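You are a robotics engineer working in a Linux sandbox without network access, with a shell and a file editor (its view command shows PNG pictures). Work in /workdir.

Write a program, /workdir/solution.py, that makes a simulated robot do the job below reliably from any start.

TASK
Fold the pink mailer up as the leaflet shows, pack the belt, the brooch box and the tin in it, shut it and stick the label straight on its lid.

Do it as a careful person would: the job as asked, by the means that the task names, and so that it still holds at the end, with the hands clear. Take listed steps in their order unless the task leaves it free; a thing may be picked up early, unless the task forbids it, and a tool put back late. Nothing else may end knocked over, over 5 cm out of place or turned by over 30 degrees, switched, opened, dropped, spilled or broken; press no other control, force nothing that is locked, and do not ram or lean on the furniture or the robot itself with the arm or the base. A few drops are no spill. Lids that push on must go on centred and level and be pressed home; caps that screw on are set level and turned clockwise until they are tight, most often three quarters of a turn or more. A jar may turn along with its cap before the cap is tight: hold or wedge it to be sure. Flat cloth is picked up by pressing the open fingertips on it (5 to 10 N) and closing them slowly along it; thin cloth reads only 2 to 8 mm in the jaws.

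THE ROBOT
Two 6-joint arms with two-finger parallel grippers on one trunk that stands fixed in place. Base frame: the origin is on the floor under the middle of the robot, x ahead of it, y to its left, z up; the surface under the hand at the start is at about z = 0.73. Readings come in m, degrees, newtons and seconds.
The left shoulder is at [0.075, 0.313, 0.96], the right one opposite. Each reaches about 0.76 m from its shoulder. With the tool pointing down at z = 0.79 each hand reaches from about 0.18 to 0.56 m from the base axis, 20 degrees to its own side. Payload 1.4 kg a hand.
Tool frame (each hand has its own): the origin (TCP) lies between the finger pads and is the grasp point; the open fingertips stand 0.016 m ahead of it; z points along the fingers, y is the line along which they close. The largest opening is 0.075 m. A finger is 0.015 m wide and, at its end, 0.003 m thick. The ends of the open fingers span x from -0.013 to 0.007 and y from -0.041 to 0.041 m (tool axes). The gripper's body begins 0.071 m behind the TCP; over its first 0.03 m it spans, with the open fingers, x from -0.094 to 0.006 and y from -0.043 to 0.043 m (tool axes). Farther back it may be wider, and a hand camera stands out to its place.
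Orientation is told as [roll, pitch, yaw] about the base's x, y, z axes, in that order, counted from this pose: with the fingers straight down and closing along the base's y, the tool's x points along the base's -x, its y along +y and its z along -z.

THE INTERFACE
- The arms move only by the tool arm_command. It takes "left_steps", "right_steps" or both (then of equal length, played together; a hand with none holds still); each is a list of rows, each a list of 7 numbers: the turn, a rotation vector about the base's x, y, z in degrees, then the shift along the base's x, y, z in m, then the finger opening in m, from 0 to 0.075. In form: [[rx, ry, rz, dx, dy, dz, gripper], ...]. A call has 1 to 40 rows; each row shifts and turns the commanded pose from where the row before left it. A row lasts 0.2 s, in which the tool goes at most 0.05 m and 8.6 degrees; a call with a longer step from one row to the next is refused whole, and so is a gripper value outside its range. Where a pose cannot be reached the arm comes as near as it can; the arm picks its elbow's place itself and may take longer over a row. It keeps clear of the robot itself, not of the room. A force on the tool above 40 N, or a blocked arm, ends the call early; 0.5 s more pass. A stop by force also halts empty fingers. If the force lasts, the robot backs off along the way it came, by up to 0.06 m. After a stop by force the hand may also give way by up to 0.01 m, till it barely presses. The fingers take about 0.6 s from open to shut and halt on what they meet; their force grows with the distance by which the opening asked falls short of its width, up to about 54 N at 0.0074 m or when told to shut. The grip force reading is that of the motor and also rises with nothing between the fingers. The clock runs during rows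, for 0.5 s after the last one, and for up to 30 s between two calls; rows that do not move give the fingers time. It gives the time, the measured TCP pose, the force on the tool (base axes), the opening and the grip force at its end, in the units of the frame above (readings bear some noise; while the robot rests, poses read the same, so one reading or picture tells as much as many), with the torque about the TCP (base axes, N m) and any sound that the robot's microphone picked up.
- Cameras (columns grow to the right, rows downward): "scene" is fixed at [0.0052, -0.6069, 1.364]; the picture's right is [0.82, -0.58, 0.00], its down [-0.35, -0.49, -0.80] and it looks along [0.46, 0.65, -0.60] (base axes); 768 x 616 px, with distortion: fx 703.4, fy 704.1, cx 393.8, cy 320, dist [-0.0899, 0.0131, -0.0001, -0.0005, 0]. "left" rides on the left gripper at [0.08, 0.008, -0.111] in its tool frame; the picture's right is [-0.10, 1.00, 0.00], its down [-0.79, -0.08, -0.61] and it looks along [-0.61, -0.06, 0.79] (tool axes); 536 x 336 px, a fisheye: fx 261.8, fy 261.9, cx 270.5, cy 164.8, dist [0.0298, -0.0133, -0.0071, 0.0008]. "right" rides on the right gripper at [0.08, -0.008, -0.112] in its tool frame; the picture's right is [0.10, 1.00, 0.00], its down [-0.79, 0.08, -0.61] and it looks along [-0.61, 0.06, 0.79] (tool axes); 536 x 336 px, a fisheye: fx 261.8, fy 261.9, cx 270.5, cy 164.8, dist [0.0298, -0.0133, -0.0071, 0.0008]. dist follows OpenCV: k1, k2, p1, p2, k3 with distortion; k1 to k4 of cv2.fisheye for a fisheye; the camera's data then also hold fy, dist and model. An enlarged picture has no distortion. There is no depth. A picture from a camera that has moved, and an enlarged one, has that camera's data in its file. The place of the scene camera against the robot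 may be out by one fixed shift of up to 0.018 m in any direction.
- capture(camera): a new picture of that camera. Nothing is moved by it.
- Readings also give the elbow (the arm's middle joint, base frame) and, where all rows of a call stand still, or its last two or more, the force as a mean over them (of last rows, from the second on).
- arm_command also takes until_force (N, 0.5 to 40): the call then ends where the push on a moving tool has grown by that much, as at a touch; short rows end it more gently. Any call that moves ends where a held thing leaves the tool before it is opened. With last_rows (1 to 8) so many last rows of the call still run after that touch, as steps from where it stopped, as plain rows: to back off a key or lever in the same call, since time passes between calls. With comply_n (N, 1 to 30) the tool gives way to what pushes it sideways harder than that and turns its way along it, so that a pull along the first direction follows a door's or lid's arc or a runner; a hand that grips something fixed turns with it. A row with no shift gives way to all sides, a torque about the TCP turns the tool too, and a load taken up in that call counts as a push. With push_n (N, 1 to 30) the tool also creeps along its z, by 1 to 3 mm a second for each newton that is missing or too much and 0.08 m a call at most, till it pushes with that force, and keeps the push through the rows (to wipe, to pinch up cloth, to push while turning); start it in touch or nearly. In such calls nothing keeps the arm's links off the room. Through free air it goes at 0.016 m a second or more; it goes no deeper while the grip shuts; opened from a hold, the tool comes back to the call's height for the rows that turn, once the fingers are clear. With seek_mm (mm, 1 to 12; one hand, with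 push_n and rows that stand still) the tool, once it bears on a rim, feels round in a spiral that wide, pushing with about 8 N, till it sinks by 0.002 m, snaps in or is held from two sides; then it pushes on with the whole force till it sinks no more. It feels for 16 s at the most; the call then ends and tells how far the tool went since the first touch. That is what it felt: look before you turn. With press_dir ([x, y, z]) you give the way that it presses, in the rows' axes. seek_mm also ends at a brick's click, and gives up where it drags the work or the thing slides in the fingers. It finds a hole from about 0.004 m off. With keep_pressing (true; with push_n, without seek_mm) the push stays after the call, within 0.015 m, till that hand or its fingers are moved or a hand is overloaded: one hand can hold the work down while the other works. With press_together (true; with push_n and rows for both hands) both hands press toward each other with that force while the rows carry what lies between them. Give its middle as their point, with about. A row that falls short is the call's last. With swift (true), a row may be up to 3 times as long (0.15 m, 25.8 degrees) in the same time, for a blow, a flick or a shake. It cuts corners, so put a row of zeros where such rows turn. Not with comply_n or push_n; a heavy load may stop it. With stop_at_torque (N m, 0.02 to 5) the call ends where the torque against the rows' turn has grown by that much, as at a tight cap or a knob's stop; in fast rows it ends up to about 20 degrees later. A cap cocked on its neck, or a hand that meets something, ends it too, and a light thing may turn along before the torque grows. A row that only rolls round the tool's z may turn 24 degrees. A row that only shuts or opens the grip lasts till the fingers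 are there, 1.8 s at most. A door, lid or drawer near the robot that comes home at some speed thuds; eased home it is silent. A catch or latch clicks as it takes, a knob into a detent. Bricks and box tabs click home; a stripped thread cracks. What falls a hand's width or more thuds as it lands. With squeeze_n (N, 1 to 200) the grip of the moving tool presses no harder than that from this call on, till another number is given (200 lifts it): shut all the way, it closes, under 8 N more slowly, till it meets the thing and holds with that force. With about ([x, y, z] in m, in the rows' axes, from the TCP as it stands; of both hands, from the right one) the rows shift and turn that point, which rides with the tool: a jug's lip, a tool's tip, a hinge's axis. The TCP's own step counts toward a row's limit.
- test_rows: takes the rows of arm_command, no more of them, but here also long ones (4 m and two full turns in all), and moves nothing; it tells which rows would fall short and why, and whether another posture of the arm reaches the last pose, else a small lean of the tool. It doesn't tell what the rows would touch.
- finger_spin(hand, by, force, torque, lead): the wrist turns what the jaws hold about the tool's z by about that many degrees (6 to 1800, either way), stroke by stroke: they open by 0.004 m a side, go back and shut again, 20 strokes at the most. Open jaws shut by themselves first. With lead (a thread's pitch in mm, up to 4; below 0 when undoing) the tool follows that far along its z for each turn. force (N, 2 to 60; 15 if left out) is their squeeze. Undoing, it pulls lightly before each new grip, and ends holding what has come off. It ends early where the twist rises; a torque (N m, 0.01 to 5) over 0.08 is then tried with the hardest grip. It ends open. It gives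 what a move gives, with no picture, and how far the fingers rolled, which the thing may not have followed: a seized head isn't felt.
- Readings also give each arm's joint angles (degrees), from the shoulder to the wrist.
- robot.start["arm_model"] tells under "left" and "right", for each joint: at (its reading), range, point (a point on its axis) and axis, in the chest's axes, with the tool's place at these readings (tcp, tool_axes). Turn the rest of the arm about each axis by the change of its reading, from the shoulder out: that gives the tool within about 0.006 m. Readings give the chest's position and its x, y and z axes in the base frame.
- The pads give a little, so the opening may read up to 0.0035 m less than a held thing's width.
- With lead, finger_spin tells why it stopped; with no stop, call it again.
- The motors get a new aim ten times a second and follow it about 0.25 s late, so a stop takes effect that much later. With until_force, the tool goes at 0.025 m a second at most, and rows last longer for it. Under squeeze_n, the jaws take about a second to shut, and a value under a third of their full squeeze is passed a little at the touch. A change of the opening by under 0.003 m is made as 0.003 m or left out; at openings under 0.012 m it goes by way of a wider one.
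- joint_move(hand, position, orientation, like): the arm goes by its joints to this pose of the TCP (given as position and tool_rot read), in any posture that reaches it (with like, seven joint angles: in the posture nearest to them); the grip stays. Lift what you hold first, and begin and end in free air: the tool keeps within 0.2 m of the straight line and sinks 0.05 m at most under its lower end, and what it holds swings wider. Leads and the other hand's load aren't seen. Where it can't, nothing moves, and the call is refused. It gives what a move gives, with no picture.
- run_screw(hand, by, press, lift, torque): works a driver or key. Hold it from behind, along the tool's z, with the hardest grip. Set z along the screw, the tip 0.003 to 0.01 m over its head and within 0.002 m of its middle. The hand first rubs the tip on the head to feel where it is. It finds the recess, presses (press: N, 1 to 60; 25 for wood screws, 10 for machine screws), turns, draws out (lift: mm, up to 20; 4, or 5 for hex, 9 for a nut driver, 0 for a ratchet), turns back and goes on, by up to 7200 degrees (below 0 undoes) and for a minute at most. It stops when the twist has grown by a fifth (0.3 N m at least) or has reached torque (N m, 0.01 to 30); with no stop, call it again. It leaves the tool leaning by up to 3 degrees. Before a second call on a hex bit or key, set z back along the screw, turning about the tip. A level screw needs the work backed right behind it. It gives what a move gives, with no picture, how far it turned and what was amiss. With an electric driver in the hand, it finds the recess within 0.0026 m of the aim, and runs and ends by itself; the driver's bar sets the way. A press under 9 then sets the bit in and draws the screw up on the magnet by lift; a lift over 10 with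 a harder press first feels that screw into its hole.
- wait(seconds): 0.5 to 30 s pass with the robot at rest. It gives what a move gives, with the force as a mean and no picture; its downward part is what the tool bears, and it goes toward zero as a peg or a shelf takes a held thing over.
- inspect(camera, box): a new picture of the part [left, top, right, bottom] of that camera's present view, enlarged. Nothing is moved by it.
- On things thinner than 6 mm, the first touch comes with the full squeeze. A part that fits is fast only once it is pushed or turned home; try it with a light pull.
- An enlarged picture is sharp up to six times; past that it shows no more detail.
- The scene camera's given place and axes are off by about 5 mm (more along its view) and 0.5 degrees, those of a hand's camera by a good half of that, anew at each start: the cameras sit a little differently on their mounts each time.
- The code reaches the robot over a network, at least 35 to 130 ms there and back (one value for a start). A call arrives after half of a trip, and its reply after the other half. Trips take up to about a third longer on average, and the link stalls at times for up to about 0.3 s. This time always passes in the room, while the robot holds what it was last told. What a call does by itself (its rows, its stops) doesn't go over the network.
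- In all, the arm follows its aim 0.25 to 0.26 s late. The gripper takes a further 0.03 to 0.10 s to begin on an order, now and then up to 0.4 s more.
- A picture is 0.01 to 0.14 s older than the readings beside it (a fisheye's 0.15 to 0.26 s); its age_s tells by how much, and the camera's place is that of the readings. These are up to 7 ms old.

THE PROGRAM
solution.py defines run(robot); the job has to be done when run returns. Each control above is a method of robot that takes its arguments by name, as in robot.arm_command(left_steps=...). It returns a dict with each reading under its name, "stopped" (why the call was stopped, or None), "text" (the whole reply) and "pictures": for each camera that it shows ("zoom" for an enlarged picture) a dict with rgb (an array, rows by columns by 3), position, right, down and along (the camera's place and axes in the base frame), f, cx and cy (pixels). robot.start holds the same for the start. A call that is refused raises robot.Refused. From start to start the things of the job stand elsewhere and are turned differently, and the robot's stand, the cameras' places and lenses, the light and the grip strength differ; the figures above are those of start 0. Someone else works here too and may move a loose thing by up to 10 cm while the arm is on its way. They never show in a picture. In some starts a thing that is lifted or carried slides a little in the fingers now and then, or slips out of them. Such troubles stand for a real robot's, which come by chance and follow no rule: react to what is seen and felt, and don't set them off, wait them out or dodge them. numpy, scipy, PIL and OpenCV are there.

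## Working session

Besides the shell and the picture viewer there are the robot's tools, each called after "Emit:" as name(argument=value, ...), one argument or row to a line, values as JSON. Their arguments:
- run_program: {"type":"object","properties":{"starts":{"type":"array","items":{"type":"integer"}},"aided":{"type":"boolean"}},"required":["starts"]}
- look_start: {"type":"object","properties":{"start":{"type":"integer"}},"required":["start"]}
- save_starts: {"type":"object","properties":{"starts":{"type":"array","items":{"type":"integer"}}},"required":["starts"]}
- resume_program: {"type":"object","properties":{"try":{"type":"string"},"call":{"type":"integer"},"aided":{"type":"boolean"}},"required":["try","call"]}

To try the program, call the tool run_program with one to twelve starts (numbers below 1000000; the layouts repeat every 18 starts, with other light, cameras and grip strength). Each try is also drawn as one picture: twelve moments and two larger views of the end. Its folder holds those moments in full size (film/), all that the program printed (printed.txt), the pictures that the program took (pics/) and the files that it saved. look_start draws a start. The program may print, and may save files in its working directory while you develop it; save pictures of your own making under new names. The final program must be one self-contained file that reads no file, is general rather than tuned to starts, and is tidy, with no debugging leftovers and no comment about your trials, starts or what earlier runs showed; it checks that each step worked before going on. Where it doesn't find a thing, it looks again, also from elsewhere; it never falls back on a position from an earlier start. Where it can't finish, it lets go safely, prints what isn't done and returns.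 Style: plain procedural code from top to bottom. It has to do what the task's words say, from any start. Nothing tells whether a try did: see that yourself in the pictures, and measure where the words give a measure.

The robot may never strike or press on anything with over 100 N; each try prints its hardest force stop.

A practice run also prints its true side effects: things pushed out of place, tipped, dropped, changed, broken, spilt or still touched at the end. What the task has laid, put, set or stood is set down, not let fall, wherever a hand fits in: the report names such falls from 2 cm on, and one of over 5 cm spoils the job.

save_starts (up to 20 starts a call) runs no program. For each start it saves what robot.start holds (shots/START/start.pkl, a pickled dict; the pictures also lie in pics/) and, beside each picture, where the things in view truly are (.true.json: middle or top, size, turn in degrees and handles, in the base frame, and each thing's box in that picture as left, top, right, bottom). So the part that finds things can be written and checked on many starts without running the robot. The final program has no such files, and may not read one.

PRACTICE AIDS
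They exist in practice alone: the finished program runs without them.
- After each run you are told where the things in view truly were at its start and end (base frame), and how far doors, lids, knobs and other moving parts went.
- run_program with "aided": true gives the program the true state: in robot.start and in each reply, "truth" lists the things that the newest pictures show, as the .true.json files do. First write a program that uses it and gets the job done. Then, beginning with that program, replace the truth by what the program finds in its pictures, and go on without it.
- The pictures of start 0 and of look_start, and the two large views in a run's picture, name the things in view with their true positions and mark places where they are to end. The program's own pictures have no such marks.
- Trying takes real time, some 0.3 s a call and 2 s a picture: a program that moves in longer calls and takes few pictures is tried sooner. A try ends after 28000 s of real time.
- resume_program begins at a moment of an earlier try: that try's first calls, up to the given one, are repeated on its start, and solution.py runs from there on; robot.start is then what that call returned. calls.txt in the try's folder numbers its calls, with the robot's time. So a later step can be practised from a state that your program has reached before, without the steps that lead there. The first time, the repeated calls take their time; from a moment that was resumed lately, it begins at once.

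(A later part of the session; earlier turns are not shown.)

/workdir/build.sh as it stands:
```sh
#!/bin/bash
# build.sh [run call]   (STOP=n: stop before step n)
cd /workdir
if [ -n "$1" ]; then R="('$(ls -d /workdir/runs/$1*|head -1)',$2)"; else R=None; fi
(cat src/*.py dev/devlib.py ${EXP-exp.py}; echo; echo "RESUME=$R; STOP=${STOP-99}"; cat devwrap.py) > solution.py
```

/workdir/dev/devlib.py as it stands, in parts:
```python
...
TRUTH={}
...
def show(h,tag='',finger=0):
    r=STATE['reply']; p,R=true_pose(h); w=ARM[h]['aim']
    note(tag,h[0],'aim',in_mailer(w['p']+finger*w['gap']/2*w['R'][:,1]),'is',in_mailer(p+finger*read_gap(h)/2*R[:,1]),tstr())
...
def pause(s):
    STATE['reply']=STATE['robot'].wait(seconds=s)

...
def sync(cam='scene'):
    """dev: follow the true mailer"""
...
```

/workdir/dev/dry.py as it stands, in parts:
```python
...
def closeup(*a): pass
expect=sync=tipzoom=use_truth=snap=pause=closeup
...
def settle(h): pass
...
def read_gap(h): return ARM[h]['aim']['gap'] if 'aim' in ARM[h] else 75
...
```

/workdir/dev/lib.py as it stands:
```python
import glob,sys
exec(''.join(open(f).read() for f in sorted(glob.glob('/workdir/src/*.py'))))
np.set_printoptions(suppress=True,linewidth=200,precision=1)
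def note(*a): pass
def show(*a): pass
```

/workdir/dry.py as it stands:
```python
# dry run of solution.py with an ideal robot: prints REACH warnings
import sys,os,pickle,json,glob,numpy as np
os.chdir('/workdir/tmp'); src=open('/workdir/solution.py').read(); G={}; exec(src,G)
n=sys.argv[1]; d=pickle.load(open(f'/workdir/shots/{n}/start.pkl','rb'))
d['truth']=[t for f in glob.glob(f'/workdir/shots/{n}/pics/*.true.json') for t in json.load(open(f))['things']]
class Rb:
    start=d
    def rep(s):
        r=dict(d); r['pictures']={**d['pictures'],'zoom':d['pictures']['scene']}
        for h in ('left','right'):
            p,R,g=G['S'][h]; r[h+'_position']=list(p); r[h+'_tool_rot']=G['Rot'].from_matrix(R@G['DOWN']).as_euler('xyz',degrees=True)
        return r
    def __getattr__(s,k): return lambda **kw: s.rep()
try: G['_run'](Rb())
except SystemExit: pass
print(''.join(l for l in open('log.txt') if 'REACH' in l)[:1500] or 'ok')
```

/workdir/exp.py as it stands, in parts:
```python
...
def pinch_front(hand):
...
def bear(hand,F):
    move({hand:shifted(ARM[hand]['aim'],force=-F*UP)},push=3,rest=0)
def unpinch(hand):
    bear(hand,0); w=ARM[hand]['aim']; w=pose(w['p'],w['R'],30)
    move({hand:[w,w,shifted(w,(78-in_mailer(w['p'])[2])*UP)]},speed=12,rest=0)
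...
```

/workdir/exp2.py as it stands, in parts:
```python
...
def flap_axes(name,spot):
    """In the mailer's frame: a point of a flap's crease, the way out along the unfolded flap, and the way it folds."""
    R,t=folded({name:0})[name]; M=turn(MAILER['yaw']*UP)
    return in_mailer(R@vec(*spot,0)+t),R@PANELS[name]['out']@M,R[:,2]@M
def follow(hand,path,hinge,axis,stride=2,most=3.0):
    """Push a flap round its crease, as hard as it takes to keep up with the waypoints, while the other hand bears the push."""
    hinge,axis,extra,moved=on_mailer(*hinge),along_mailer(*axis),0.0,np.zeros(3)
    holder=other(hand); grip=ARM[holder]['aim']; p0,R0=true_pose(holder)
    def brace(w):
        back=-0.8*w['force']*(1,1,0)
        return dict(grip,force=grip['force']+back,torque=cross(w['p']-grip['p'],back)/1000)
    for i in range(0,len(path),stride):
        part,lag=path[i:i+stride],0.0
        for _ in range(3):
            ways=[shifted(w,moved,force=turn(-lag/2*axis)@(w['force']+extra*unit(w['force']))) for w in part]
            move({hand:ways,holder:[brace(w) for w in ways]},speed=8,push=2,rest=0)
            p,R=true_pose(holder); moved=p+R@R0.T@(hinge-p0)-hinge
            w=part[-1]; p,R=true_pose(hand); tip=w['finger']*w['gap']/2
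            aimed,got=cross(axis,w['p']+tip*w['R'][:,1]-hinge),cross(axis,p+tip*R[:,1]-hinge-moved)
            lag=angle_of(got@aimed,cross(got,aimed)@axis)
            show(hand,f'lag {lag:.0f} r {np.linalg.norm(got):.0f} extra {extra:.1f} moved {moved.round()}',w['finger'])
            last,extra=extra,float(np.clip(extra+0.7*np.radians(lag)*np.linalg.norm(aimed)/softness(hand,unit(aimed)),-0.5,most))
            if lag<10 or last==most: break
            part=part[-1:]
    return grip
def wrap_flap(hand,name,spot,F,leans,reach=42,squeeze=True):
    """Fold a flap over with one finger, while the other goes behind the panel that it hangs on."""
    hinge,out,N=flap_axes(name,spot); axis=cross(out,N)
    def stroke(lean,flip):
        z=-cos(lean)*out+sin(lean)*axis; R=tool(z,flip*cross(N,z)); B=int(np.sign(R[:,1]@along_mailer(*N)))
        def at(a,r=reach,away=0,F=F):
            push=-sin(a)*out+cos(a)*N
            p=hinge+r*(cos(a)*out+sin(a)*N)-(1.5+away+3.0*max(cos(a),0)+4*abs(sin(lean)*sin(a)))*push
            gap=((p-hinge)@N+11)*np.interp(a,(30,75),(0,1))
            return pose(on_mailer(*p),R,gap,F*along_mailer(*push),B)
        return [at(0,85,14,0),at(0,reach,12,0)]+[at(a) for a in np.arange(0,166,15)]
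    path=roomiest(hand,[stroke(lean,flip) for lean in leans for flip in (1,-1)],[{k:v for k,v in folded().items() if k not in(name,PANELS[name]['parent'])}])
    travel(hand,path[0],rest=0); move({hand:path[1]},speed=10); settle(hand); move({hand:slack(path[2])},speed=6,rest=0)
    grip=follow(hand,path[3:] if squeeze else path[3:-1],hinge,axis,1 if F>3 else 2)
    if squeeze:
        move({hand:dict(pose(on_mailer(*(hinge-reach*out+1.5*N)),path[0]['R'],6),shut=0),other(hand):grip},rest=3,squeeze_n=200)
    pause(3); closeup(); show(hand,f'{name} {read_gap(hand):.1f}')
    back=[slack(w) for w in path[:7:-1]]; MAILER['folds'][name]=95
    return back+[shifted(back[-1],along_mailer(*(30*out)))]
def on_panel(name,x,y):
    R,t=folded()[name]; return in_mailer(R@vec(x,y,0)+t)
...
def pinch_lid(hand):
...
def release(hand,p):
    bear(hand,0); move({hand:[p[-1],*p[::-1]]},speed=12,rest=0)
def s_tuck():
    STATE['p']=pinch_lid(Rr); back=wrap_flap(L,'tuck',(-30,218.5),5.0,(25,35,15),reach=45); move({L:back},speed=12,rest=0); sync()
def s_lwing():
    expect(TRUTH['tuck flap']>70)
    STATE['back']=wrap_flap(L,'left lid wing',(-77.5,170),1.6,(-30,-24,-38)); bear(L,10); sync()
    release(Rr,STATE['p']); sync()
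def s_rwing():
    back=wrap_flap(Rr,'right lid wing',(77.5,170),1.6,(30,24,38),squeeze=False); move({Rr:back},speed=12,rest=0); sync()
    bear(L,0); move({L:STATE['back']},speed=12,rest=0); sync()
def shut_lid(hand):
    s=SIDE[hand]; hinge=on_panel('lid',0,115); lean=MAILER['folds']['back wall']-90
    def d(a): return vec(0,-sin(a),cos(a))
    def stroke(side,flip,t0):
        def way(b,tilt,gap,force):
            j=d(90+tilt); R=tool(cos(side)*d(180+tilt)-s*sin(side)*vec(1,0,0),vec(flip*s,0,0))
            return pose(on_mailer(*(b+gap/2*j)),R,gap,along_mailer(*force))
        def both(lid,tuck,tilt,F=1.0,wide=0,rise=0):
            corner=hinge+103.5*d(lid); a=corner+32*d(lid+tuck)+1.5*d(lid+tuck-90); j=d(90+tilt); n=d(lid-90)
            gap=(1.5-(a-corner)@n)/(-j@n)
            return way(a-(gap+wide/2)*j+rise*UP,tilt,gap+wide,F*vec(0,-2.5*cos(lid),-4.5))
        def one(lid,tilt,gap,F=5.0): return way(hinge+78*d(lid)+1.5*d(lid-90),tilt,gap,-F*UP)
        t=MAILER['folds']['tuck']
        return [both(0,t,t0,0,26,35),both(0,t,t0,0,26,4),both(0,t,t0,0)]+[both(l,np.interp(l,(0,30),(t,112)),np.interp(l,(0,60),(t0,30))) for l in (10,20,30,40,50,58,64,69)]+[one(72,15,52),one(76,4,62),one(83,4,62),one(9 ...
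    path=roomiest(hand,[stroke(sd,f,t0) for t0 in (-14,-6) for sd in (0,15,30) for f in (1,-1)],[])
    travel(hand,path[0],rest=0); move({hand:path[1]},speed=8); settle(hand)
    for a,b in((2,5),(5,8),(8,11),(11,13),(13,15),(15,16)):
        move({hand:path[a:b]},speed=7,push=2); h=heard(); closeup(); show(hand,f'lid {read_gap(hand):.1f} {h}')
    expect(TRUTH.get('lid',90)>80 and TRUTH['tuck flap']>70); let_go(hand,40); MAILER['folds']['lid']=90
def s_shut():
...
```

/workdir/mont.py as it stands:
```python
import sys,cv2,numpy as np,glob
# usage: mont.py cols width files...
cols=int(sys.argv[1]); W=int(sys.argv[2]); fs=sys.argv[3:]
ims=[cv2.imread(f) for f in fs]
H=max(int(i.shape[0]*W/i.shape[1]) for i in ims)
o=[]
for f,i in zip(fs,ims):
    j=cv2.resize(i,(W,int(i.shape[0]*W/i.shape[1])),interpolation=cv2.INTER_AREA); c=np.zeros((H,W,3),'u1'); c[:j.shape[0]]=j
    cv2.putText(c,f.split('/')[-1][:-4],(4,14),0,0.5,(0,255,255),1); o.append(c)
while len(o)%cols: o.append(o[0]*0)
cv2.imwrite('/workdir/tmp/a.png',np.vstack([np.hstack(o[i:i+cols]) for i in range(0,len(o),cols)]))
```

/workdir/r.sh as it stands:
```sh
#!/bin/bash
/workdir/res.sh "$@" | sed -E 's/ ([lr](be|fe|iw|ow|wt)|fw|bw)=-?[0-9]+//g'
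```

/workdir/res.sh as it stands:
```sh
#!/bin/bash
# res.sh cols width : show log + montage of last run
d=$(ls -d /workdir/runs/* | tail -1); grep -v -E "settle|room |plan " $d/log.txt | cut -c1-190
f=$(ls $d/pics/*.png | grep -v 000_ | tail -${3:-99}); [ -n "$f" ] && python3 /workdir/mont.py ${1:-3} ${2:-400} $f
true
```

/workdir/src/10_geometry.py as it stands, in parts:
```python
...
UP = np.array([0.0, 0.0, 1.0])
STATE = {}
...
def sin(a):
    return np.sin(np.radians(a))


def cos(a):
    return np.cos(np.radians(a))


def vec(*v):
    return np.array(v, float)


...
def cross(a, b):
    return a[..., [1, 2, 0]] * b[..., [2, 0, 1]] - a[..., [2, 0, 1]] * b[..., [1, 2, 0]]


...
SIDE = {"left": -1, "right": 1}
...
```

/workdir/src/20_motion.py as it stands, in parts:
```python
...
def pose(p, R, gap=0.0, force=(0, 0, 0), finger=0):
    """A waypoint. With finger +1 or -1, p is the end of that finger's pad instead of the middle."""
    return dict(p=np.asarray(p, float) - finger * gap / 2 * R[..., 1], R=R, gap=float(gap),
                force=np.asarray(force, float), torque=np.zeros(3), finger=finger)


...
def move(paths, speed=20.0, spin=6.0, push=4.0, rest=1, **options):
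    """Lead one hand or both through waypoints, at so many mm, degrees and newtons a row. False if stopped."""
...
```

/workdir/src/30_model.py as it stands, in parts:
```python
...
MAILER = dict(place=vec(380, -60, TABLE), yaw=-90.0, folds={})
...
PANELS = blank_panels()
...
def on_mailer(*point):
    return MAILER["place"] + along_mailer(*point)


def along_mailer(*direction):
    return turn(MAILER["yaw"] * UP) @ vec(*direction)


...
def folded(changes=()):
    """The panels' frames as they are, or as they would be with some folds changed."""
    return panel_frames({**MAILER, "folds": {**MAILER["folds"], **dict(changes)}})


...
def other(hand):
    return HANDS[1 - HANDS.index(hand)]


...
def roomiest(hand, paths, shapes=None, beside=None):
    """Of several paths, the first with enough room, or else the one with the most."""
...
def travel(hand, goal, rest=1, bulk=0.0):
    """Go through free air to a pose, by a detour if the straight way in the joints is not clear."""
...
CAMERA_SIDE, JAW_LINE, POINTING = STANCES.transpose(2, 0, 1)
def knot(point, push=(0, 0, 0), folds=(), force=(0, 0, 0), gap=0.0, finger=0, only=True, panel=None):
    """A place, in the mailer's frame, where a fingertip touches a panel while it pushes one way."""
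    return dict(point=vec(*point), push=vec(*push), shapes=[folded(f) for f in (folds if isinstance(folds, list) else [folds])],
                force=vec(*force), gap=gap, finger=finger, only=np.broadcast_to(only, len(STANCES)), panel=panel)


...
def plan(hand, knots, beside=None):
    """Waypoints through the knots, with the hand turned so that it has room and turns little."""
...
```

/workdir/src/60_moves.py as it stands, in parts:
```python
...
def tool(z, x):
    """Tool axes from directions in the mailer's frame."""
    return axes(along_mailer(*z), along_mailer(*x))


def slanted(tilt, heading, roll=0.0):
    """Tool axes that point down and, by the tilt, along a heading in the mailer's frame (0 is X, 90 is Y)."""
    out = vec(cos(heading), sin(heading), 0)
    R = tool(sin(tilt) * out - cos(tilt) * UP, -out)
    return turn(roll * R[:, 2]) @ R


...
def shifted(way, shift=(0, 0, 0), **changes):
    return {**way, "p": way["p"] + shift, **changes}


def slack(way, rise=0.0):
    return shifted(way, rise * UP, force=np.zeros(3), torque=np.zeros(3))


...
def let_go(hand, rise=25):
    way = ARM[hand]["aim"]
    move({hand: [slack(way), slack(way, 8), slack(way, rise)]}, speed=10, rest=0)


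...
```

Emit:
resume_program(
  try="059_start13",
  call=785,
  aided=true,
)

```text
start 13: the program ran to its end; ended at 980 s after 41 calls; force stops 1, the hardest at 40 N; side effects: none; picture: runs/060_start13/film.png
truly, at the start (base frame, m): pink mailer middle [0.347, -0.066, 0.731], turned -88.0 degrees; belt middle [0.309, 0.276, 0.744], turned -87.0 degrees; pink mailer inside top [0.351, -0.066, 0.733], turned -88.0 degrees; brooch box middle [0.389, 0.281, 0.744], turned -83.0 degrees; tin middle [0.469, 0.285, 0.744], turned -87.0 degrees; label middle [0.414, -0.302, 0.805], turned -121.0 degrees; pink mailer front wall middle [0.263, -0.068, 0.731], turned to 0.0 degrees (shut 90.0, open 0.0); pink mailer back wall middle [0.432, -0.064, 0.731], turned to -0.0 degrees (shut 90.0, open 0.0); pink mailer right outer wall middle [0.35, -0.185, 0.731], turned to -0.0 degrees (shut 90.0, open 0.0); pink mailer right front ear middle [0.267, -0.177, 0.731], turned to -0.0 degrees (shut 90.0, open 0.0); pink mailer left outer wall middle [0.344, 0.053, 0.731], turned to -0.0 degrees (shut 90.0, open 0.0); pink mailer left front ear middle [0.261, 0.041, 0.731], turned to -0.0 degrees (shut 90.0, open 0.0); pink mailer right wall top middle [0.351, -0.219, 0.731], turned to 0.0 degrees (shut 90.0, open 0.0); pink mailer right back ear middle [0.433, -0.172, 0.731], turned to 0.0 degrees (shut 90.0, open 0.0); pink mailer left back ear middle [0.427, 0.045, 0.731], turned to 0.0 degrees (shut 90.0, open 0.0); pink mailer left wall top middle [0.343, 0.087, 0.731], turned to 0.0 degrees (shut 90.0, open 0.0)
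truly, at the end (base frame, m): pink mailer middle [0.383, -0.053, 0.731], turned -92.0 degrees; belt middle [0.401, -0.007, 0.741], turned -53.0 degrees; pink mailer inside top [0.387, -0.053, 0.733], turned -92.0 degrees; brooch box middle [0.4, -0.096, 0.741], turned -87.0 degrees; tin middle [0.358, -0.039, 0.741], turned -89.0 degrees; label middle [0.414, -0.302, 0.805], turned -121.0 degrees; order tray middle [0.389, 0.281, 0.736], turned -87.0 degrees; label feeder middle [0.453, -0.326, 0.767], turned -121.0 degrees; pink mailer right lid wing middle [0.379, -0.13, 0.808], turned to 89.0 degrees (shut 90.0, open 0.0); pink mailer right wall top middle [0.38, -0.138, 0.793], turned to 82.0 degrees (shut 90.0, open 0.0); pink mailer right front ear middle [0.35, -0.137, 0.761], turned to 89.5 degrees (shut 90.0, open 0.0); pink mailer right outer wall middle [0.38, -0.141, 0.762], turned to 89.6 degrees (shut 90.0, open 0.0); pink mailer right inner wall middle [0.38, -0.134, 0.763], turned to 97.3 degrees (shut 90.0, open 0.0); pink mailer tuck flap middle [0.343, -0.051, 0.834], turned to 102.1 degrees (shut 90.0, open 0.0); pink mailer lid middle [0.396, -0.053, 0.825], turned to 51.4 degrees (shut 90.0, open 0.0); pink mailer front wall middle [0.329, -0.051, 0.762], turned to 89.5 degrees (shut 90.0, open 0.0)
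truly, parts that move: pink mailer front wall turns from 90 (shut) to 0 (open) degrees: 0 at the start, 0 to 89.6 on the way, 89.5 at the end; pink mailer back wall turns from 90 (shut) to 0 (open) degrees: -0 at the start, -0 to 91.3 on the way, 91.2 at the end; pink mailer right outer wall turns from 90 (shut) to 0 (open) degrees: -0 at the start, -0 to 89.6 on the way, 89.6 at the end; pink mailer right front ear turns from 90 (shut) to 0 (open) degrees: -0 at the start, -0 to 89.5 on the way, 89.5 at the end; pink mailer left outer wall turns from 90 (shut) to 0 (open) degrees: -0 at the start, -0 to 89.6 on the way, 89.6 at the end; pink mailer left front ear turns from 90 (shut) to 0 (open) degrees: -0 at the start, -0 to -0 on the way, -0 at the end; pink mailer right wall top turns from 90 (shut) to 0 (open) degrees: 0 at the start, 0 to 82 on the way, 82 at the end; pink mailer right back ear turns from 90 (shut) to 0 (open) degrees: 0 at the start, 0 to 0 on the way, 0 at the end
```

```bash
cd /workdir; ./r.sh 4 380 12
```

```text
785 ===== 15 s_shut
788 sync M[367 -29 731] -92 t0 llw=104 l=-1 rlw=89 tf=102
805 lid 34.6  r aim [ -0.    9.9 141.1] is [  1.2  -0.5 138.8] M[359 -30 731] -92 t0 llw=103 l=21 rlw=89 tf=115
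808 lid 34.6  r aim [ -0.  -20.  105.9] is [  2.7 -35.6  94.6] M[358 -30 731] -92 t0 llw=103 l=63 rlw=89 tf=112
811 lid 40.7  r aim [ -0.  -25.8  77.8] is [  3.1 -35.1  70.3] M[359 -30 731] -92 t0 llw=103 l=79 rlw=89 tf=115
814 lid 62.3  r aim [ -0.  -52.1  80.7] is [  4.9 -46.1  76.6] M[349 -32 731] -94 t0 llw=103 l=76 rlw=89 tf=102
817 lid 62.3  r aim [ -0.  -54.8  61.8] is [  3.  -48.9  67.9] M[349 -32 731] -94 t0 llw=104 l=85 rlw=89 tf=102
819 STOP stopped in row 5 (right hand): the force on the tool passed its limit at 40 N (the readings are from after the stop); the commanded pose is now the measured one
820 lid 62.3  r aim [  2.9 -46.3  63.9] is [  2.9 -46.3  63.9] M[352 -30 731] -93 t0 llw=99 l=89 rlw=89 tf=101
825 sync M[383 -53 731] -92 t0 l=51 rlw=89 tf=102
826 belt[-48.  12.  11.] -53 t0 brooch box[41. 15. 11.] -87 t0 tin[-13. -29.  11.] -89 t0
826 ===== 16 
```

```bash
cd /workdir; python3 mont.py 3 520 $(ls runs/060_start13/pics/*.png | tail -6); python3 dev/rep.py 060 813 826; cat dev/rep.py
```

```text
813 r 6 t 968.0 [320.9 -38.9 820. ] F [-1.  -0.1  3.1] T [-0.01, -0.15, 0.04] gap 62.3 0.1  
816 r 5 t 970.1 [318.1 -37.  811.2] F [-1.8 -1.5 10.5] T [-0.07, -0.31, -0.04] gap 62.3 0.0  
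819 r 5 t 972.3 [321.5 -35.7 808.5] F [ 0.7  0.8 -0.1] T [0.04, -0.11, 0.0] gap 62.3 0.0 stopped in row 5 (right hand): the force on the tool passed its limit at 40 N (the readings are from after the stop); the commanded pose is now the measured one 
822 r 6 t 974.5 [317.8 -39.3 846.1] F [ 0.2 -1.1 -0.5] T [-0.02, -0.05, 0.04] gap 62.3 0.2  
824 r 19 t 979.2 [ 242.9 -382.8  955.5] F [ 0.5  0.3 -0.4] T [0.01, -0.02, 0.04] gap 0.0 43.6  
# python3 dev/rep.py RUN first last : readings of calls
import sys,pickle,glob,numpy as np
np.set_printoptions(suppress=True,precision=1,linewidth=200)
d=glob.glob('/workdir/runs/'+sys.argv[1]+'*')[0]; f=open(d+'/replies.pkl','rb'); a,b=int(sys.argv[2]),int(sys.argv[3])
while True:
    try: n,k,kw,r=pickle.load(f)
    except EOFError: break
    if a<=n<=b and k in('arm_command','wait'):
        for h in('left','right'):
            if h+'_steps' in kw or k=='wait': print(n,h[0],len(kw.get(h+'_steps',[])),'t',r['time'],1000*np.array(r[h+'_position']),'F',np.array(r[h+'_wrist_force']),'T',np.array(r[h+'_wrist_torque']).round(2).tolist(),'gap',round(1000*r[h+'_finger_gap'],1),r[h+'_grasp_force'],r['stopped'] or '',[l for l in r['text'].splitlines() if 'ound' in l or 'lick' in l] or '')
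```

View /workdir/tmp/a.png

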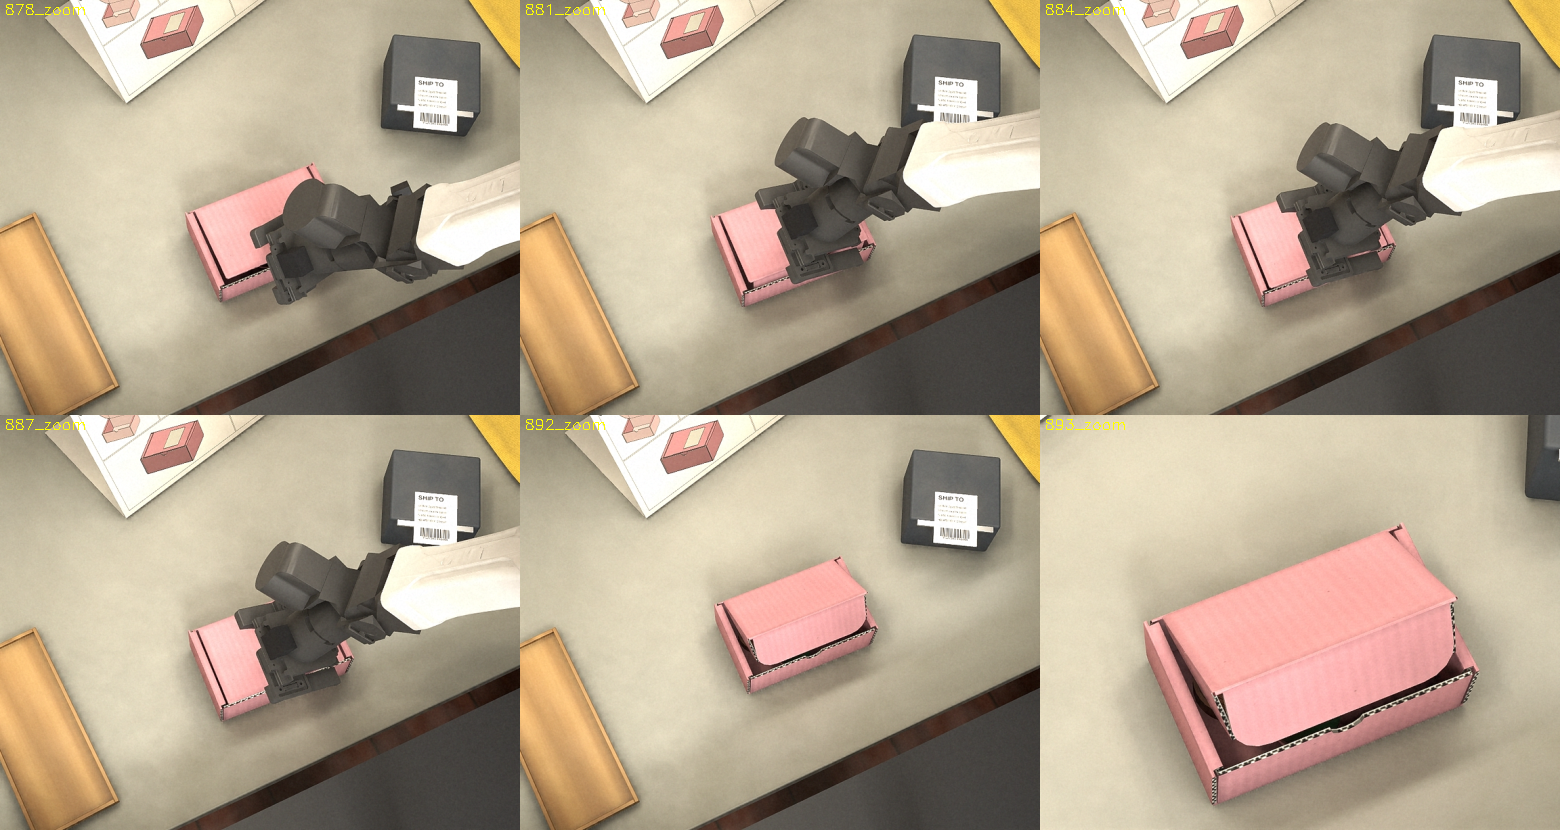

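```bash
cd /workdir
python3 - <<'E'
s=open('exp2.py').read()
a=s.index('def wrap_flap('); b=s.index('def on_panel')
s=s[:a]+'''def fold_flap(hand,name,spot,top,forces,leans,reach=42,give=0):
    """Fold a flap over with the shut fingers, which point at its crease."""
    hinge,out,N=flap_axes(name,spot); axis=cross(out,N)
    def stroke(lean,flip):
        z=-cos(lean)*out+sin(lean)*axis; R=tool(z,flip*cross(N,z))
        def at(a,r=reach,away=0,F=1):
            push=-sin(a)*out+cos(a)*N
            p=hinge+r*(cos(a)*out+sin(a)*N)-(1.5+away+3.0*abs(cos(a))+4*abs(sin(lean)*sin(a)))*push+F*give*np.interp(a,(0,20,60),(0,1,0))*N
            return pose(on_mailer(*p),R,0,F*np.interp(a,(30,60),forces)*along_mailer(*push))
        return [at(0,85,14,0),at(0,reach,12,0),at(0,F=0)]+[at(a) for a in np.linspace(0,top,11)[1:]]
    path=roomiest(hand,[stroke(lean,flip) for lean in leans for flip in (1,-1)],[{k:v for k,v in folded().items() if k not in(name,PANELS[name]['parent'])}])
    travel(hand,path[0],rest=0); move({hand:path[1]},speed=10); settle(hand); move({hand:path[2]},speed=6,rest=0)
    grip=follow(hand,path[3:],hinge,axis,1)
    pause(2); closeup(); show(hand,name)
    back=[slack(w) for w in path[:5:-1]]; MAILER['folds'][name]=0.6*(top-8)
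    move({hand:back+[shifted(back[-1],along_mailer(*(35*out)))],other(hand):grip},speed=12,rest=0)
'''+s[b:]
s=s.replace("-0.5,most))","-1.0,most))")
a=s.index('def s_tuck('); b=s.index('def shut_lid(')
s=s[:a]+'''def s_tuck():
    STATE['p']=pinch_lid(Rr); fold_flap(L,'tuck',(-30,218.5),120,(5.5,2.5),(25,35,15),45); sync()
def s_lwing():
    expect(TRUTH['tuck flap']>50)
    fold_flap(L,'left lid wing',(-77.5,168),148,(2.5,1.2),(-30,-24,-38)); sync()
    release(Rr,STATE['p']); sync()
def s_rwing():
    pinch_front(L); fold_flap(Rr,'right lid wing',(77.5,160),148,(2.5,1.2),(30,24,38),40,give=6); sync(); unpinch(L); sync()
'''+s[b:]
s=s.replace("both(0,t,t0,0)]+[both(l,np.interp(l,(0,30),(t,112))","both(0,t,t0,0),*(dict(both(0,a,t0),force=-2.5*UP) for a in (90,105,118))]+[both(l,np.interp(l,(0,60),(120,113))")
s=s.replace("((2,5),(5,8),(8,11),(11,13),(13,15),(15,16))","((2,6),(6,8),(8,11),(11,14),(14,16),(16,18),(18,19))")
s=s.replace("F*vec(0,-2.5*cos(lid),-4.5))","F*vec(0,-np.interp(lid,(10,40),(2.5,0)),np.interp(lid,(10,40),(-4.5,-3))))")
s=s.replace("let_go(hand,40); MAILER['folds']['lid']=90","let_go(hand,70); sync()")
open('exp2.py','w').write(s)
E
EXP="exp.py exp2.py" python3 dev/dry.py 055 649 2>&1 | tail -18;  EXP="exp.py exp2.py" ./build.sh 055 649
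```

```text
-- s_tuck
  room right 73.20895472952134
    worst p[63. 57. 90.] tilt52 head-179 cam179 gap36 ik16 room12 +hands12 cardshort-17@[-21.   3. -19.]
  room left 0.0
    worst p[-30.  78. 251.] tilt35 head-1 cam-179 gap0 ik16 room255 +hands114 cardshort-72@[ 4. -2. -3.]
-- s_lwing
  room left 497.6913565032721
    worst p[-44.  31. 116.] tilt66 head-0 cam-178 gap0 ik27 room63 +hands63 cardshort17@[-52. -10. -55.]
-- s_rwing
  room left 13.480009369506742
    worst p[-38. -54.  36.] tilt38 head0 cam180 gap45 ik46 room65 +hands65 cardshort3@[  84.    0. -135.]
FAILED there is no free way for the left arm
```

Emit:
resume_program(
  try="055_start13",
  call=649,
  aided=true,
)

```text
start 13: the program ran to its end; ended at 922 s after 125 calls; force stops 0; side effects: order box front is still touched; picture: runs/061_start13/film.png
truly, at the start (base frame, m): pink mailer middle [0.347, -0.066, 0.731], turned -88.0 degrees; belt middle [0.309, 0.276, 0.744], turned -87.0 degrees; pink mailer inside top [0.351, -0.066, 0.733], turned -88.0 degrees; brooch box middle [0.389, 0.281, 0.744], turned -83.0 degrees; tin middle [0.469, 0.285, 0.744], turned -87.0 degrees; label middle [0.414, -0.302, 0.805], turned -121.0 degrees; pink mailer front wall middle [0.263, -0.068, 0.731], turned to 0.0 degrees (shut 90.0, open 0.0); pink mailer back wall middle [0.432, -0.064, 0.731], turned to -0.0 degrees (shut 90.0, open 0.0); pink mailer right outer wall middle [0.35, -0.185, 0.731], turned to -0.0 degrees (shut 90.0, open 0.0); pink mailer right front ear middle [0.267, -0.177, 0.731], turned to -0.0 degrees (shut 90.0, open 0.0); pink mailer left outer wall middle [0.344, 0.053, 0.731], turned to -0.0 degrees (shut 90.0, open 0.0); pink mailer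 left front ear middle [0.261, 0.041, 0.731], turned to -0.0 degrees (shut 90.0, open 0.0); pink mailer right wall top middle [0.351, -0.219, 0.731], turned to 0.0 degrees (shut 90.0, open 0.0); pink mailer right back ear middle [0.433, -0.172, 0.731], turned to 0.0 degrees (shut 90.0, open 0.0); pink mailer left back ear middle [0.427, 0.045, 0.731], turned to 0.0 degrees (shut 90.0, open 0.0); pink mailer left wall top middle [0.343, 0.087, 0.731], turned to 0.0 degrees (shut 90.0, open 0.0)
truly, at the end (base frame, m): pink mailer middle [0.359, -0.021, 0.731], turned -91.0 degrees; belt middle [0.384, 0.024, 0.741], turned -50.0 degrees; pink mailer inside top [0.363, -0.021, 0.733], turned -91.0 degrees; brooch box middle [0.385, -0.063, 0.741], turned -85.0 degrees; tin middle [0.345, -0.012, 0.741], turned -87.0 degrees; label middle [0.414, -0.302, 0.805], turned -121.0 degrees; pink mailer front wall middle [0.305, -0.02, 0.762], turned to 89.7 degrees (shut 90.0, open 0.0); pink mailer right lid wing middle [0.412, -0.121, 0.845], turned to -0.7 degrees (shut 90.0, open 0.0); pink mailer left inner wall middle [0.361, 0.061, 0.764], turned to 99.3 degrees (shut 90.0, open 0.0); pink mailer left wall top middle [0.361, 0.064, 0.793], turned to 80.0 degrees (shut 90.0, open 0.0); pink mailer left outer wall middle [0.361, 0.068, 0.762], turned to 89.6 degrees (shut 90.0, open 0.0); pink mailer left lid wing middle [0.396, 0.066, 0.846], turned to 62.4 degrees (shut 90.0, open 0.0); pink mailer back wall middle [0.413, -0.022, 0.762], turned to 89.9 degrees (shut 90.0, open 0.0); pink mailer right wall top middle [0.357, -0.106, 0.793], turned to 81.7 degrees (shut 90.0, open 0.0); pink mailer lid middle [0.414, -0.022, 0.845], turned to -1.1 degrees (shut 90.0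, open 0.0); pink mailer right inner wall middle [0.357, -0.102, 0.764], turned to 97.5 degrees (shut 90.0, open 0.0)
truly, parts that move: pink mailer front wall turns from 90 (shut) to 0 (open) degrees: 0 at the start, 0 to 89.7 on the way, 89.7 at the end; pink mailer back wall turns from 90 (shut) to 0 (open) degrees: -0 at the start, -0 to 89.9 on the way, 89.9 at the end; pink mailer right outer wall turns from 90 (shut) to 0 (open) degrees: -0 at the start, -0 to 89.6 on the way, 89.6 at the end; pink mailer right front ear turns from 90 (shut) to 0 (open) degrees: -0 at the start, -0 to 89.5 on the way, 89.5 at the end; pink mailer left outer wall turns from 90 (shut) to 0 (open) degrees: -0 at the start, -0 to 89.6 on the way, 89.6 at the end; pink mailer left front ear turns from 90 (shut) to 0 (open) degrees: -0 at the start, -0 to 89.5 on the way, 89.5 at the end; pink mailer right wall top turns from 90 (shut) to 0 (open) degrees: 0 at the start, 0 to 81.7 on the way, 81.7 at the end; pink mailer right back ear turns from 90 (shut) to 0 (open) degrees: 0 at the start, 0 to 0 on the way, 0 at the end
FAILED Failed('there is no room for the right hand to work')
```

```bash
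cd /workdir; ./r.sh 4 380 12 | sed -E 's/ aim \[[^]]*\]//; s/ t0//'
```

```text
649 ===== 12 s_tuck
668 pinched 2.3 r is [62.3 54.8 90.4] M[359 -22 732] -90 llw=1 l=-1 tf=1
686 lag -13 r 45 extra 0.0 moved [ 3. -2. -0.] l is [-28.1  47.  208.4] M[357 -22 732] -90 llw=1 rlw=2 tf=16
688 lag -1 r 45 extra -1.0 moved [ 1. -2. -0.] l is [-28.   45.9 208.9] M[357 -22 732] -90 llw=1 rlw=2 tf=16
690 lag 11 r 45 extra -1.0 moved [ 0. -1. -0.] l is [-27.7  44.6 208.3] M[357 -23 732] -89 llw=1 rlw=2 tf=16
692 lag 6 r 45 extra -0.2 moved [ 0. -1. -0.] l is [-27.8  41.  207.2] M[357 -23 732] -89 llw=1 rlw=2 tf=20
694 lag 17 r 42 extra 0.2 moved [-1. -1. -0.] l is [-27.3  40.2 204.1] M[357 -23 732] -89 llw=1 l=1 rlw=2 tf=20
696 lag 6 r 42 extra 1.5 moved [-1. -1. -0.] l is [-27.1  33.1 200.9] M[357 -23 732] -89 llw=1 l=1 rlw=2 tf=32
698 lag 15 r 41 extra 2.0 moved [-1. -1. -0.] l is [-26.6  31.1 198.3] M[357 -23 732] -89 llw=1 l=1 rlw=2 tf=37
700 lag 7 r 42 extra 3.0 moved [-1. -1. -0.] l is [-26.8  26.7 195.2] M[357 -23 732] -89 llw=1 l=1 rlw=2 tf=46
702 lag 1 r 40 extra 3.0 moved [-2. -1. -0.] l is [-26.4  20.1 183.3] M[357 -23 732] -89 llw=1 l=1 rlw=2 tf=69
704 lag -2 r 38 extra 3.0 moved [-3.  0.  0.] l is [-26.3  17.  172.5] M[357 -23 732] -89 llw=1 l=1 rlw=2 tf=86
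706 lag -2 r 38 extra 2.7 moved [-4.  0.  0.] l is [-26.1  16.1 165. ] M[357 -23 732] -89 llw=1 l=1 rlw=2 tf=99
708 lag -8 r 36 extra 2.4 moved [-5.  1.  0.] l is [-27.4  19.3 154.5] M[357 -23 732] -89 llw=1 l=1 rlw=2 tf=117
710 lag -10 r 47 extra 1.1 moved [-5.  1.  0.] l is [-31.   14.1 140.8] M[357 -22 732] -89 llw=1 l=1 rlw=1 tf=129
712 tuck l is [-31.   13.9 140.9] M[357 -22 732] -89 llw=1 l=1 rlw=1 tf=129
715 sync M[358 -22 732] -90 t1 llw=1 rlw=1 tf=73
715 ===== 13 s_lwing
729 lag -8 r 43 extra 0.0 moved [ 3. -2. -0.] l is [-117.1   45.   115.7] M[357 -22 732] -89 llw=16 l=-1 rlw=2 tf=73
731 lag 5 r 40 extra -0.7 moved [ 1. -1. -0.] l is [-114.8   43.   115.1] M[357 -22 732] -89 llw=18 l=-1 rlw=2 tf=73
733 lag 7 r 38 extra -0.2 moved [-0. -0. -0.] l is [-110.3   34.4  114.6] M[357 -22 732] -89 llw=31 rlw=2
735 lag 2 r 38 extra 0.4 moved [-0.  0. -0.] l is [-101.5   24.5  114.7] M[357 -22 732] -89 llw=53 rlw=2
737 lag -4 r 43 extra 0.7 moved [-0. -0. -0.] l is [-90.   13.1 114.7] M[357 -22 732] -89 llw=76 rlw=2
739 lag -2 r 42 extra 0.1 moved [-1.  0. -0.] l is [-79.9  11.7 114. ] M[357 -22 732] -89 llw=91 l=-1 rlw=2
741 lag 0 r 46 extra -0.4 moved [0. 0. 0.] l is [-71.    9.3 112. ] M[357 -22 732] -89 llw=103 l=-1 rlw=2
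743 lag -1 r 45 extra -0.4 moved [1. 0. 0.] l is [-59.7  14.3 112. ] M[358 -21 732] -90 llw=119 l=-1 rlw=1 tf=73
745 lag -1 r 44 extra -0.6 moved [1. 0. 0.] l is [-50.6  20.9 113. ] M[358 -21 732] -90 llw=133 l=-1 rlw=1 tf=73
747 lag 8 r 41 extra -0.8 moved [ 4. -1. -0.] l is [-48.6  27.8 110.5] M[361 -20 732] -92 t1 llw=137 l=-1 rlw=-1 tf=73
749 left lid wing l is [-48.6  27.8 110.6] M[361 -20 732] -92 t1 llw=137 l=-1 rlw=-1 tf=73
752 sync M[361 -20 732] -92 t1 llw=62 l=-1 rlw=-1 tf=72
757 sync M[359 -21 731] -91 llw=62 l=-1 rlw=-1 tf=72
757 ===== 14 s_rwing
772 pinched 2.3 l is [-38.8 -54.6  34.4] M[359 -21 732] -91 llw=62 l=-1 rlw=-1
774 EXC   File "solution.py", line 1367, in s_rwing
    pinch_front(L); fold_flap(Rr,'right lid wing',(77.5,160),148,(2.5,1.2),(30,24,38),40,give=6); sync(); unpinch(L); sync()
                    ~~~~~~~~~^^^^^^^^^^^^^^^^^^^^^^^^^^^^^^^^^^^^^^^^^^^^^^^^^^^^^^^^^^^^^^^^^^^
  File "solution.py", line 1338, in fold_flap
    path=roomiest(hand,[stroke(lean,flip) for lean in leans for flip in (1,-1)],[{k:v for k,v in folded().items() if k not in(name,PANELS[name]['parent'])}])
  File "solution.py", line 519, in roomiest
```

```bash
cd /workdir; python3 - <<'E'
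s=open('exp2.py').read()
a=s.index('def fold_flap('); b=s.index('def on_panel')
s=s[:a]+'''def fold_flap(hand,name,spot,top,forces,reach=42,give=0):
    """Fold a flap over with the shut fingers, while the other hand holds the mailer."""
    hinge,out,N=flap_axes(name,spot); axis=cross(out,N)
    def at(a,r=reach,away=0,F=1,rise=0):
        push=-sin(a)*out+cos(a)*N
        p=hinge+r*(cos(a)*out+sin(a)*N)-(1.5+away)*push+F*give*np.interp(a,(0,20,60),(0,1,0))*N
        return knot(p+rise*UP,push,{name:a},F*np.interp(a,(55,90),forces)*push,only=POINTING@push>-0.5,panel=name)
    path=plan(hand,[at(0,72,15,0,15),at(0,reach,12,0),at(0,F=0)]+[at(a) for a in np.linspace(0,top,11)[1:]])
    travel(hand,path[0],rest=0); move({hand:path[1]},speed=10); settle(hand); move({hand:path[2]},speed=6,rest=0)
    grip=follow(hand,path[3:],hinge,axis,1)
    pause(2); closeup(); show(hand,name)
    back=[slack(w) for w in path[:6:-1]]; MAILER['folds'][name]=0.6*(top-8)
    move({hand:back+[shifted(back[-1],35*along_mailer(*out)+15*UP)],other(hand):grip},speed=12,rest=0)
'''+s[b:]
s=s.replace("(5.5,2.5),(25,35,15),45)","(6,3),45)").replace("(2.5,1.2),(-30,-24,-38))","(2.3,1.2))").replace("(2.5,1.2),(30,24,38),40,give=6)","(2.3,1.2),40,give=6)").replace("218.5),120,","218.5),122,")
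s=s.replace("unpinch(L); sync()\ndef shut","unpinch(L); sync()\ndef shut")
open('exp2.py','w').write(s)
E
EXP="exp.py exp2.py" python3 dev/dry.py 055 649 2>&1 | tail -28; python3 mont.py 3 520 $(ls runs/061_start13/pics/*.png | tail -4|head -3)
```

```text
-- s_tuck
  room right 73.20895472952134
    worst p[63. 57. 90.] tilt52 head-179 cam179 gap36 ik16 room12 +hands12 cardshort-17@[-21.   3. -19.]
  plan left 1
    0 p[-30.  79. 253.] tilt56 head-15 cam165 gap0 ik13 room224 +hands117 cardshort-35@[ 4. -2. -3.]
    12 p[-30.  16. 148.] tilt56 head-15 cam165 gap0 ik33 room126 +hands106 cardshort-3@[ 4.  2. -3.]
-- s_lwing
  plan left 11
    0 p[-150.   78.  130.] tilt56 head0 cam-26 gap0 ik30 room68 +hands68 cardshort-27@[ 4.  2. -3.]
    12 p[-44.  31. 116.] tilt56 head0 cam-26 gap0 ik16 room94 +hands94 cardshort1@[ -4. -10. -55.]
-- s_rwing
  room left 8.164090487641053
    worst p[-38. -54.  36.] tilt38 head0 cam180 gap45 ik46 room65 +hands65 cardshort2@[  84.    0. -135.]
FAILED there is no free way for the left arm
```

View /workdir/tmp/a.png

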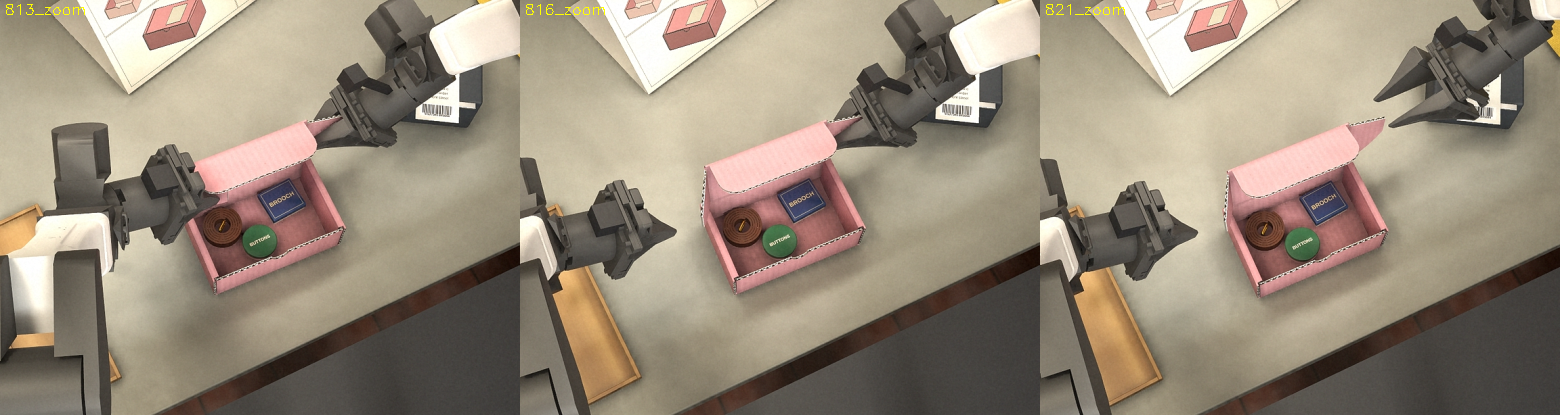

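```bash
cd /workdir; python3 - <<'E'
s=open('exp2.py').read()
s=s.replace("def s_rwing():\n    pinch_front(L);","""def pinch_side(hand):
    s=SIDE[hand]
    def path(tilt):
        w=pose(on_mailer(s*84.5,-32,42),slanted(tilt,90),40)
        return [shifted(w,-50*w['R'][:,2]),w]
    p=roomiest(hand,[path(t) for t in (25,18,32)])
    travel(hand,p[0],rest=0); move({hand:p[1]},speed=10); settle(hand)
    move({hand:shifted(p[1],gap=10.0,shut=0)},rest=4,squeeze_n=20); closeup(); show(hand,f'pinched {read_gap(hand):.1f}')
    bear(hand,10); return p
def s_rwing():
    p=pinch_side(L);""").replace("sync(); unpinch(L); sync()\ndef shut","sync(); release(L,p); sync()\ndef shut")
s=s.replace("*p[::-1]]},speed=12,rest=0)","*p[::-1]]},speed=12,rest=0,squeeze_n=200)")
open('exp2.py','w').write(s)
E
EXP="exp.py exp2.py" python3 dev/dry.py 055 649 2>&1 | tail -12;  EXP="exp.py exp2.py" ./build.sh 055 649
```

```text
  !! ['right', 'left'] [array([110.3,  30.9, 107.9]), array([-84.5, -32. ,  42. ])] -8
  !! ['right', 'left'] [array([103.1,  25.5, 108. ]), array([-84.5, -32. ,  42. ])] -9
  !! ['right', 'left'] [array([ 93.8,  20. , 108.1]), array([-84.5, -32. ,  42. ])] -12
  !! ['right', 'left'] [array([ 84. ,  17. , 108.2]), array([-84.5, -32. ,  42. ])] -14
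  !! ['right', 'left'] [array([ 73.2,  16.8, 108.2]), array([-84.5, -32. ,  42. ])] -15
  !! ['right', 'left'] [array([ 63.1,  19.2, 108.1]), array([-84.5, -32. ,  42. ])] -16
  !! ['right', 'left'] [array([ 53.7,  24.3, 108. ]), array([-84.5, -32. ,  42. ])] -17
  !! ['right', 'left'] [array([ 45.9,  31.9, 107.9]), array([-84.5, -32. ,  42. ])] -18
  !! ['right', 'left'] [array([128.8,  20. , 123.1]), array([-84.5, -32. ,  42. ])] -15
-- s_shut
  room right 12.332563348164173
    worst p[  0.  42. 210.] tilt33 head-157 cam-8 gap58 ik10 room196 +hands196 cardshort0@[ 4.  2. -3.]
```

```bash
cd /workdir; EXP="exp.py exp2.py" python3 dev/dry.py 055 649 2>&1 | grep -A12 "s_rwing" | head -16; cat dev/explain.py
```

```text
-- s_rwing
  room left 170.03507484654284
    worst p[-84. -32.  42.] tilt32 head90 cam-90 gap40 ik46 room8 +hands8 cardshort5@[ -79.  -27. -102.]
  !! ['left'] [array([-84.5, -32. ,  42. ])] -15
  plan right 133
    0 p[150.  77. 122.] tilt34 head-150 cam-168 gap0 ik12 room46 +hands46 cardshort-26@[ 4. -2. -3.]
    12 p[ 46.  32. 108.] tilt45 head165 cam-156 gap0 ik20 room61 +hands55 cardshort-3@[ -8.  14. -70.]
  !! ['right', 'left'] [array([117.6,  47.8, 107.6]), array([-84.5, -32. ,  42. ])] -6
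  !! ['right', 'left'] [array([115.3,  37.9, 107.8]), array([-84.5, -32. ,  42. ])] -6
  !! ['right', 'left'] [array([110.3,  30.9, 107.9]), array([-84.5, -32. ,  42. ])] -8
  !! ['right', 'left'] [array([103.1,  25.5, 108. ]), array([-84.5, -32. ,  42. ])] -9
  !! ['right', 'left'] [array([ 93.8,  20. , 108.1]), array([-84.5, -32. ,  42. ])] -12
  !! ['right', 'left'] [array([ 84. ,  17. , 108.2]), array([-84.5, -32. ,  42. ])] -14
def describe(w):
    z=w['R'][:,2]@turn(MAILER['yaw']*UP); x=w['R'][:,0]@turn(MAILER['yaw']*UP)
    return f"p{in_mailer(w['p']).round()} tilt{np.degrees(np.arccos(-z[2])):.0f} head{np.degrees(np.arctan2(z[1],z[0])):.0f} cam{np.degrees(np.arctan2(x[1],x[0])):.0f} gap{w['gap']:.0f}"
def terms(hand,w,shapes,beside=None):
    o=as_commanded(hand,w); b=arm_balls(hand,w); beside=[ARM[other(hand)]['aim']] if beside is None else beside
    c=np.max([CARD_ROOM-card_gaps(b,f) for f in shapes],0) if shapes else np.zeros(1)
    return f"ik{min(inverse(hand,w['p'],w['R'])[1],inverse(hand,o['p'],o['R'])[1]):.0f} room{room_gaps(hand,w,[]).min():.0f} +hands{room_gaps(hand,w,beside).min():.0f} cardshort{c.max():.0f}@{GRIPPER[min(c.argmax(),len(GRIPPER)-1),:3].round()}"
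import os
V=os.environ.get('V')
_plan=plan
def plan(hand,knots,beside=None):
    ways=_plan(hand,knots,beside)
    for i,(k,w) in enumerate(zip(knots,ways)):
        if V or i in(0,len(ways)-1): print('   ',i,describe(w),terms(hand,w,k['shapes'],beside))
    return ways
_press_on=press_on
def press_on(hand,way,force):
    print('    press',describe(way),terms(hand,way,[folded()])); _press_on(hand,way,force)
_roomiest=roomiest
def roomiest(hand,paths,shapes=None,beside=None):
    paths=list(paths); sh=[folded()] if shapes is None else shapes
    try: p=_roomiest(hand,paths,shapes,beside); show=[p]
    except Failed: p=None; show=paths[:6]
    for q in show:
        w=max(q,key=lambda w:crowding(hand,w,sh,beside)); print('    worst',describe(w),terms(hand,w,sh,beside))
    if p is None: sys.exit()
    return p
_knot_costs=knot_costs
def knot_costs(hand,k,beside=None):
    r=_knot_costs(hand,k,beside)
    if not len(r[0]):
        st=np.flatnonzero(k['only']); print('   no stance at',k['point'],'of',len(st))
        for i in st[::max(1,len(st)//5)][:6]:
            w=knot_pose(k,i); print('      ',describe(w),terms(hand,w,k['shapes'],beside))
    return r
```

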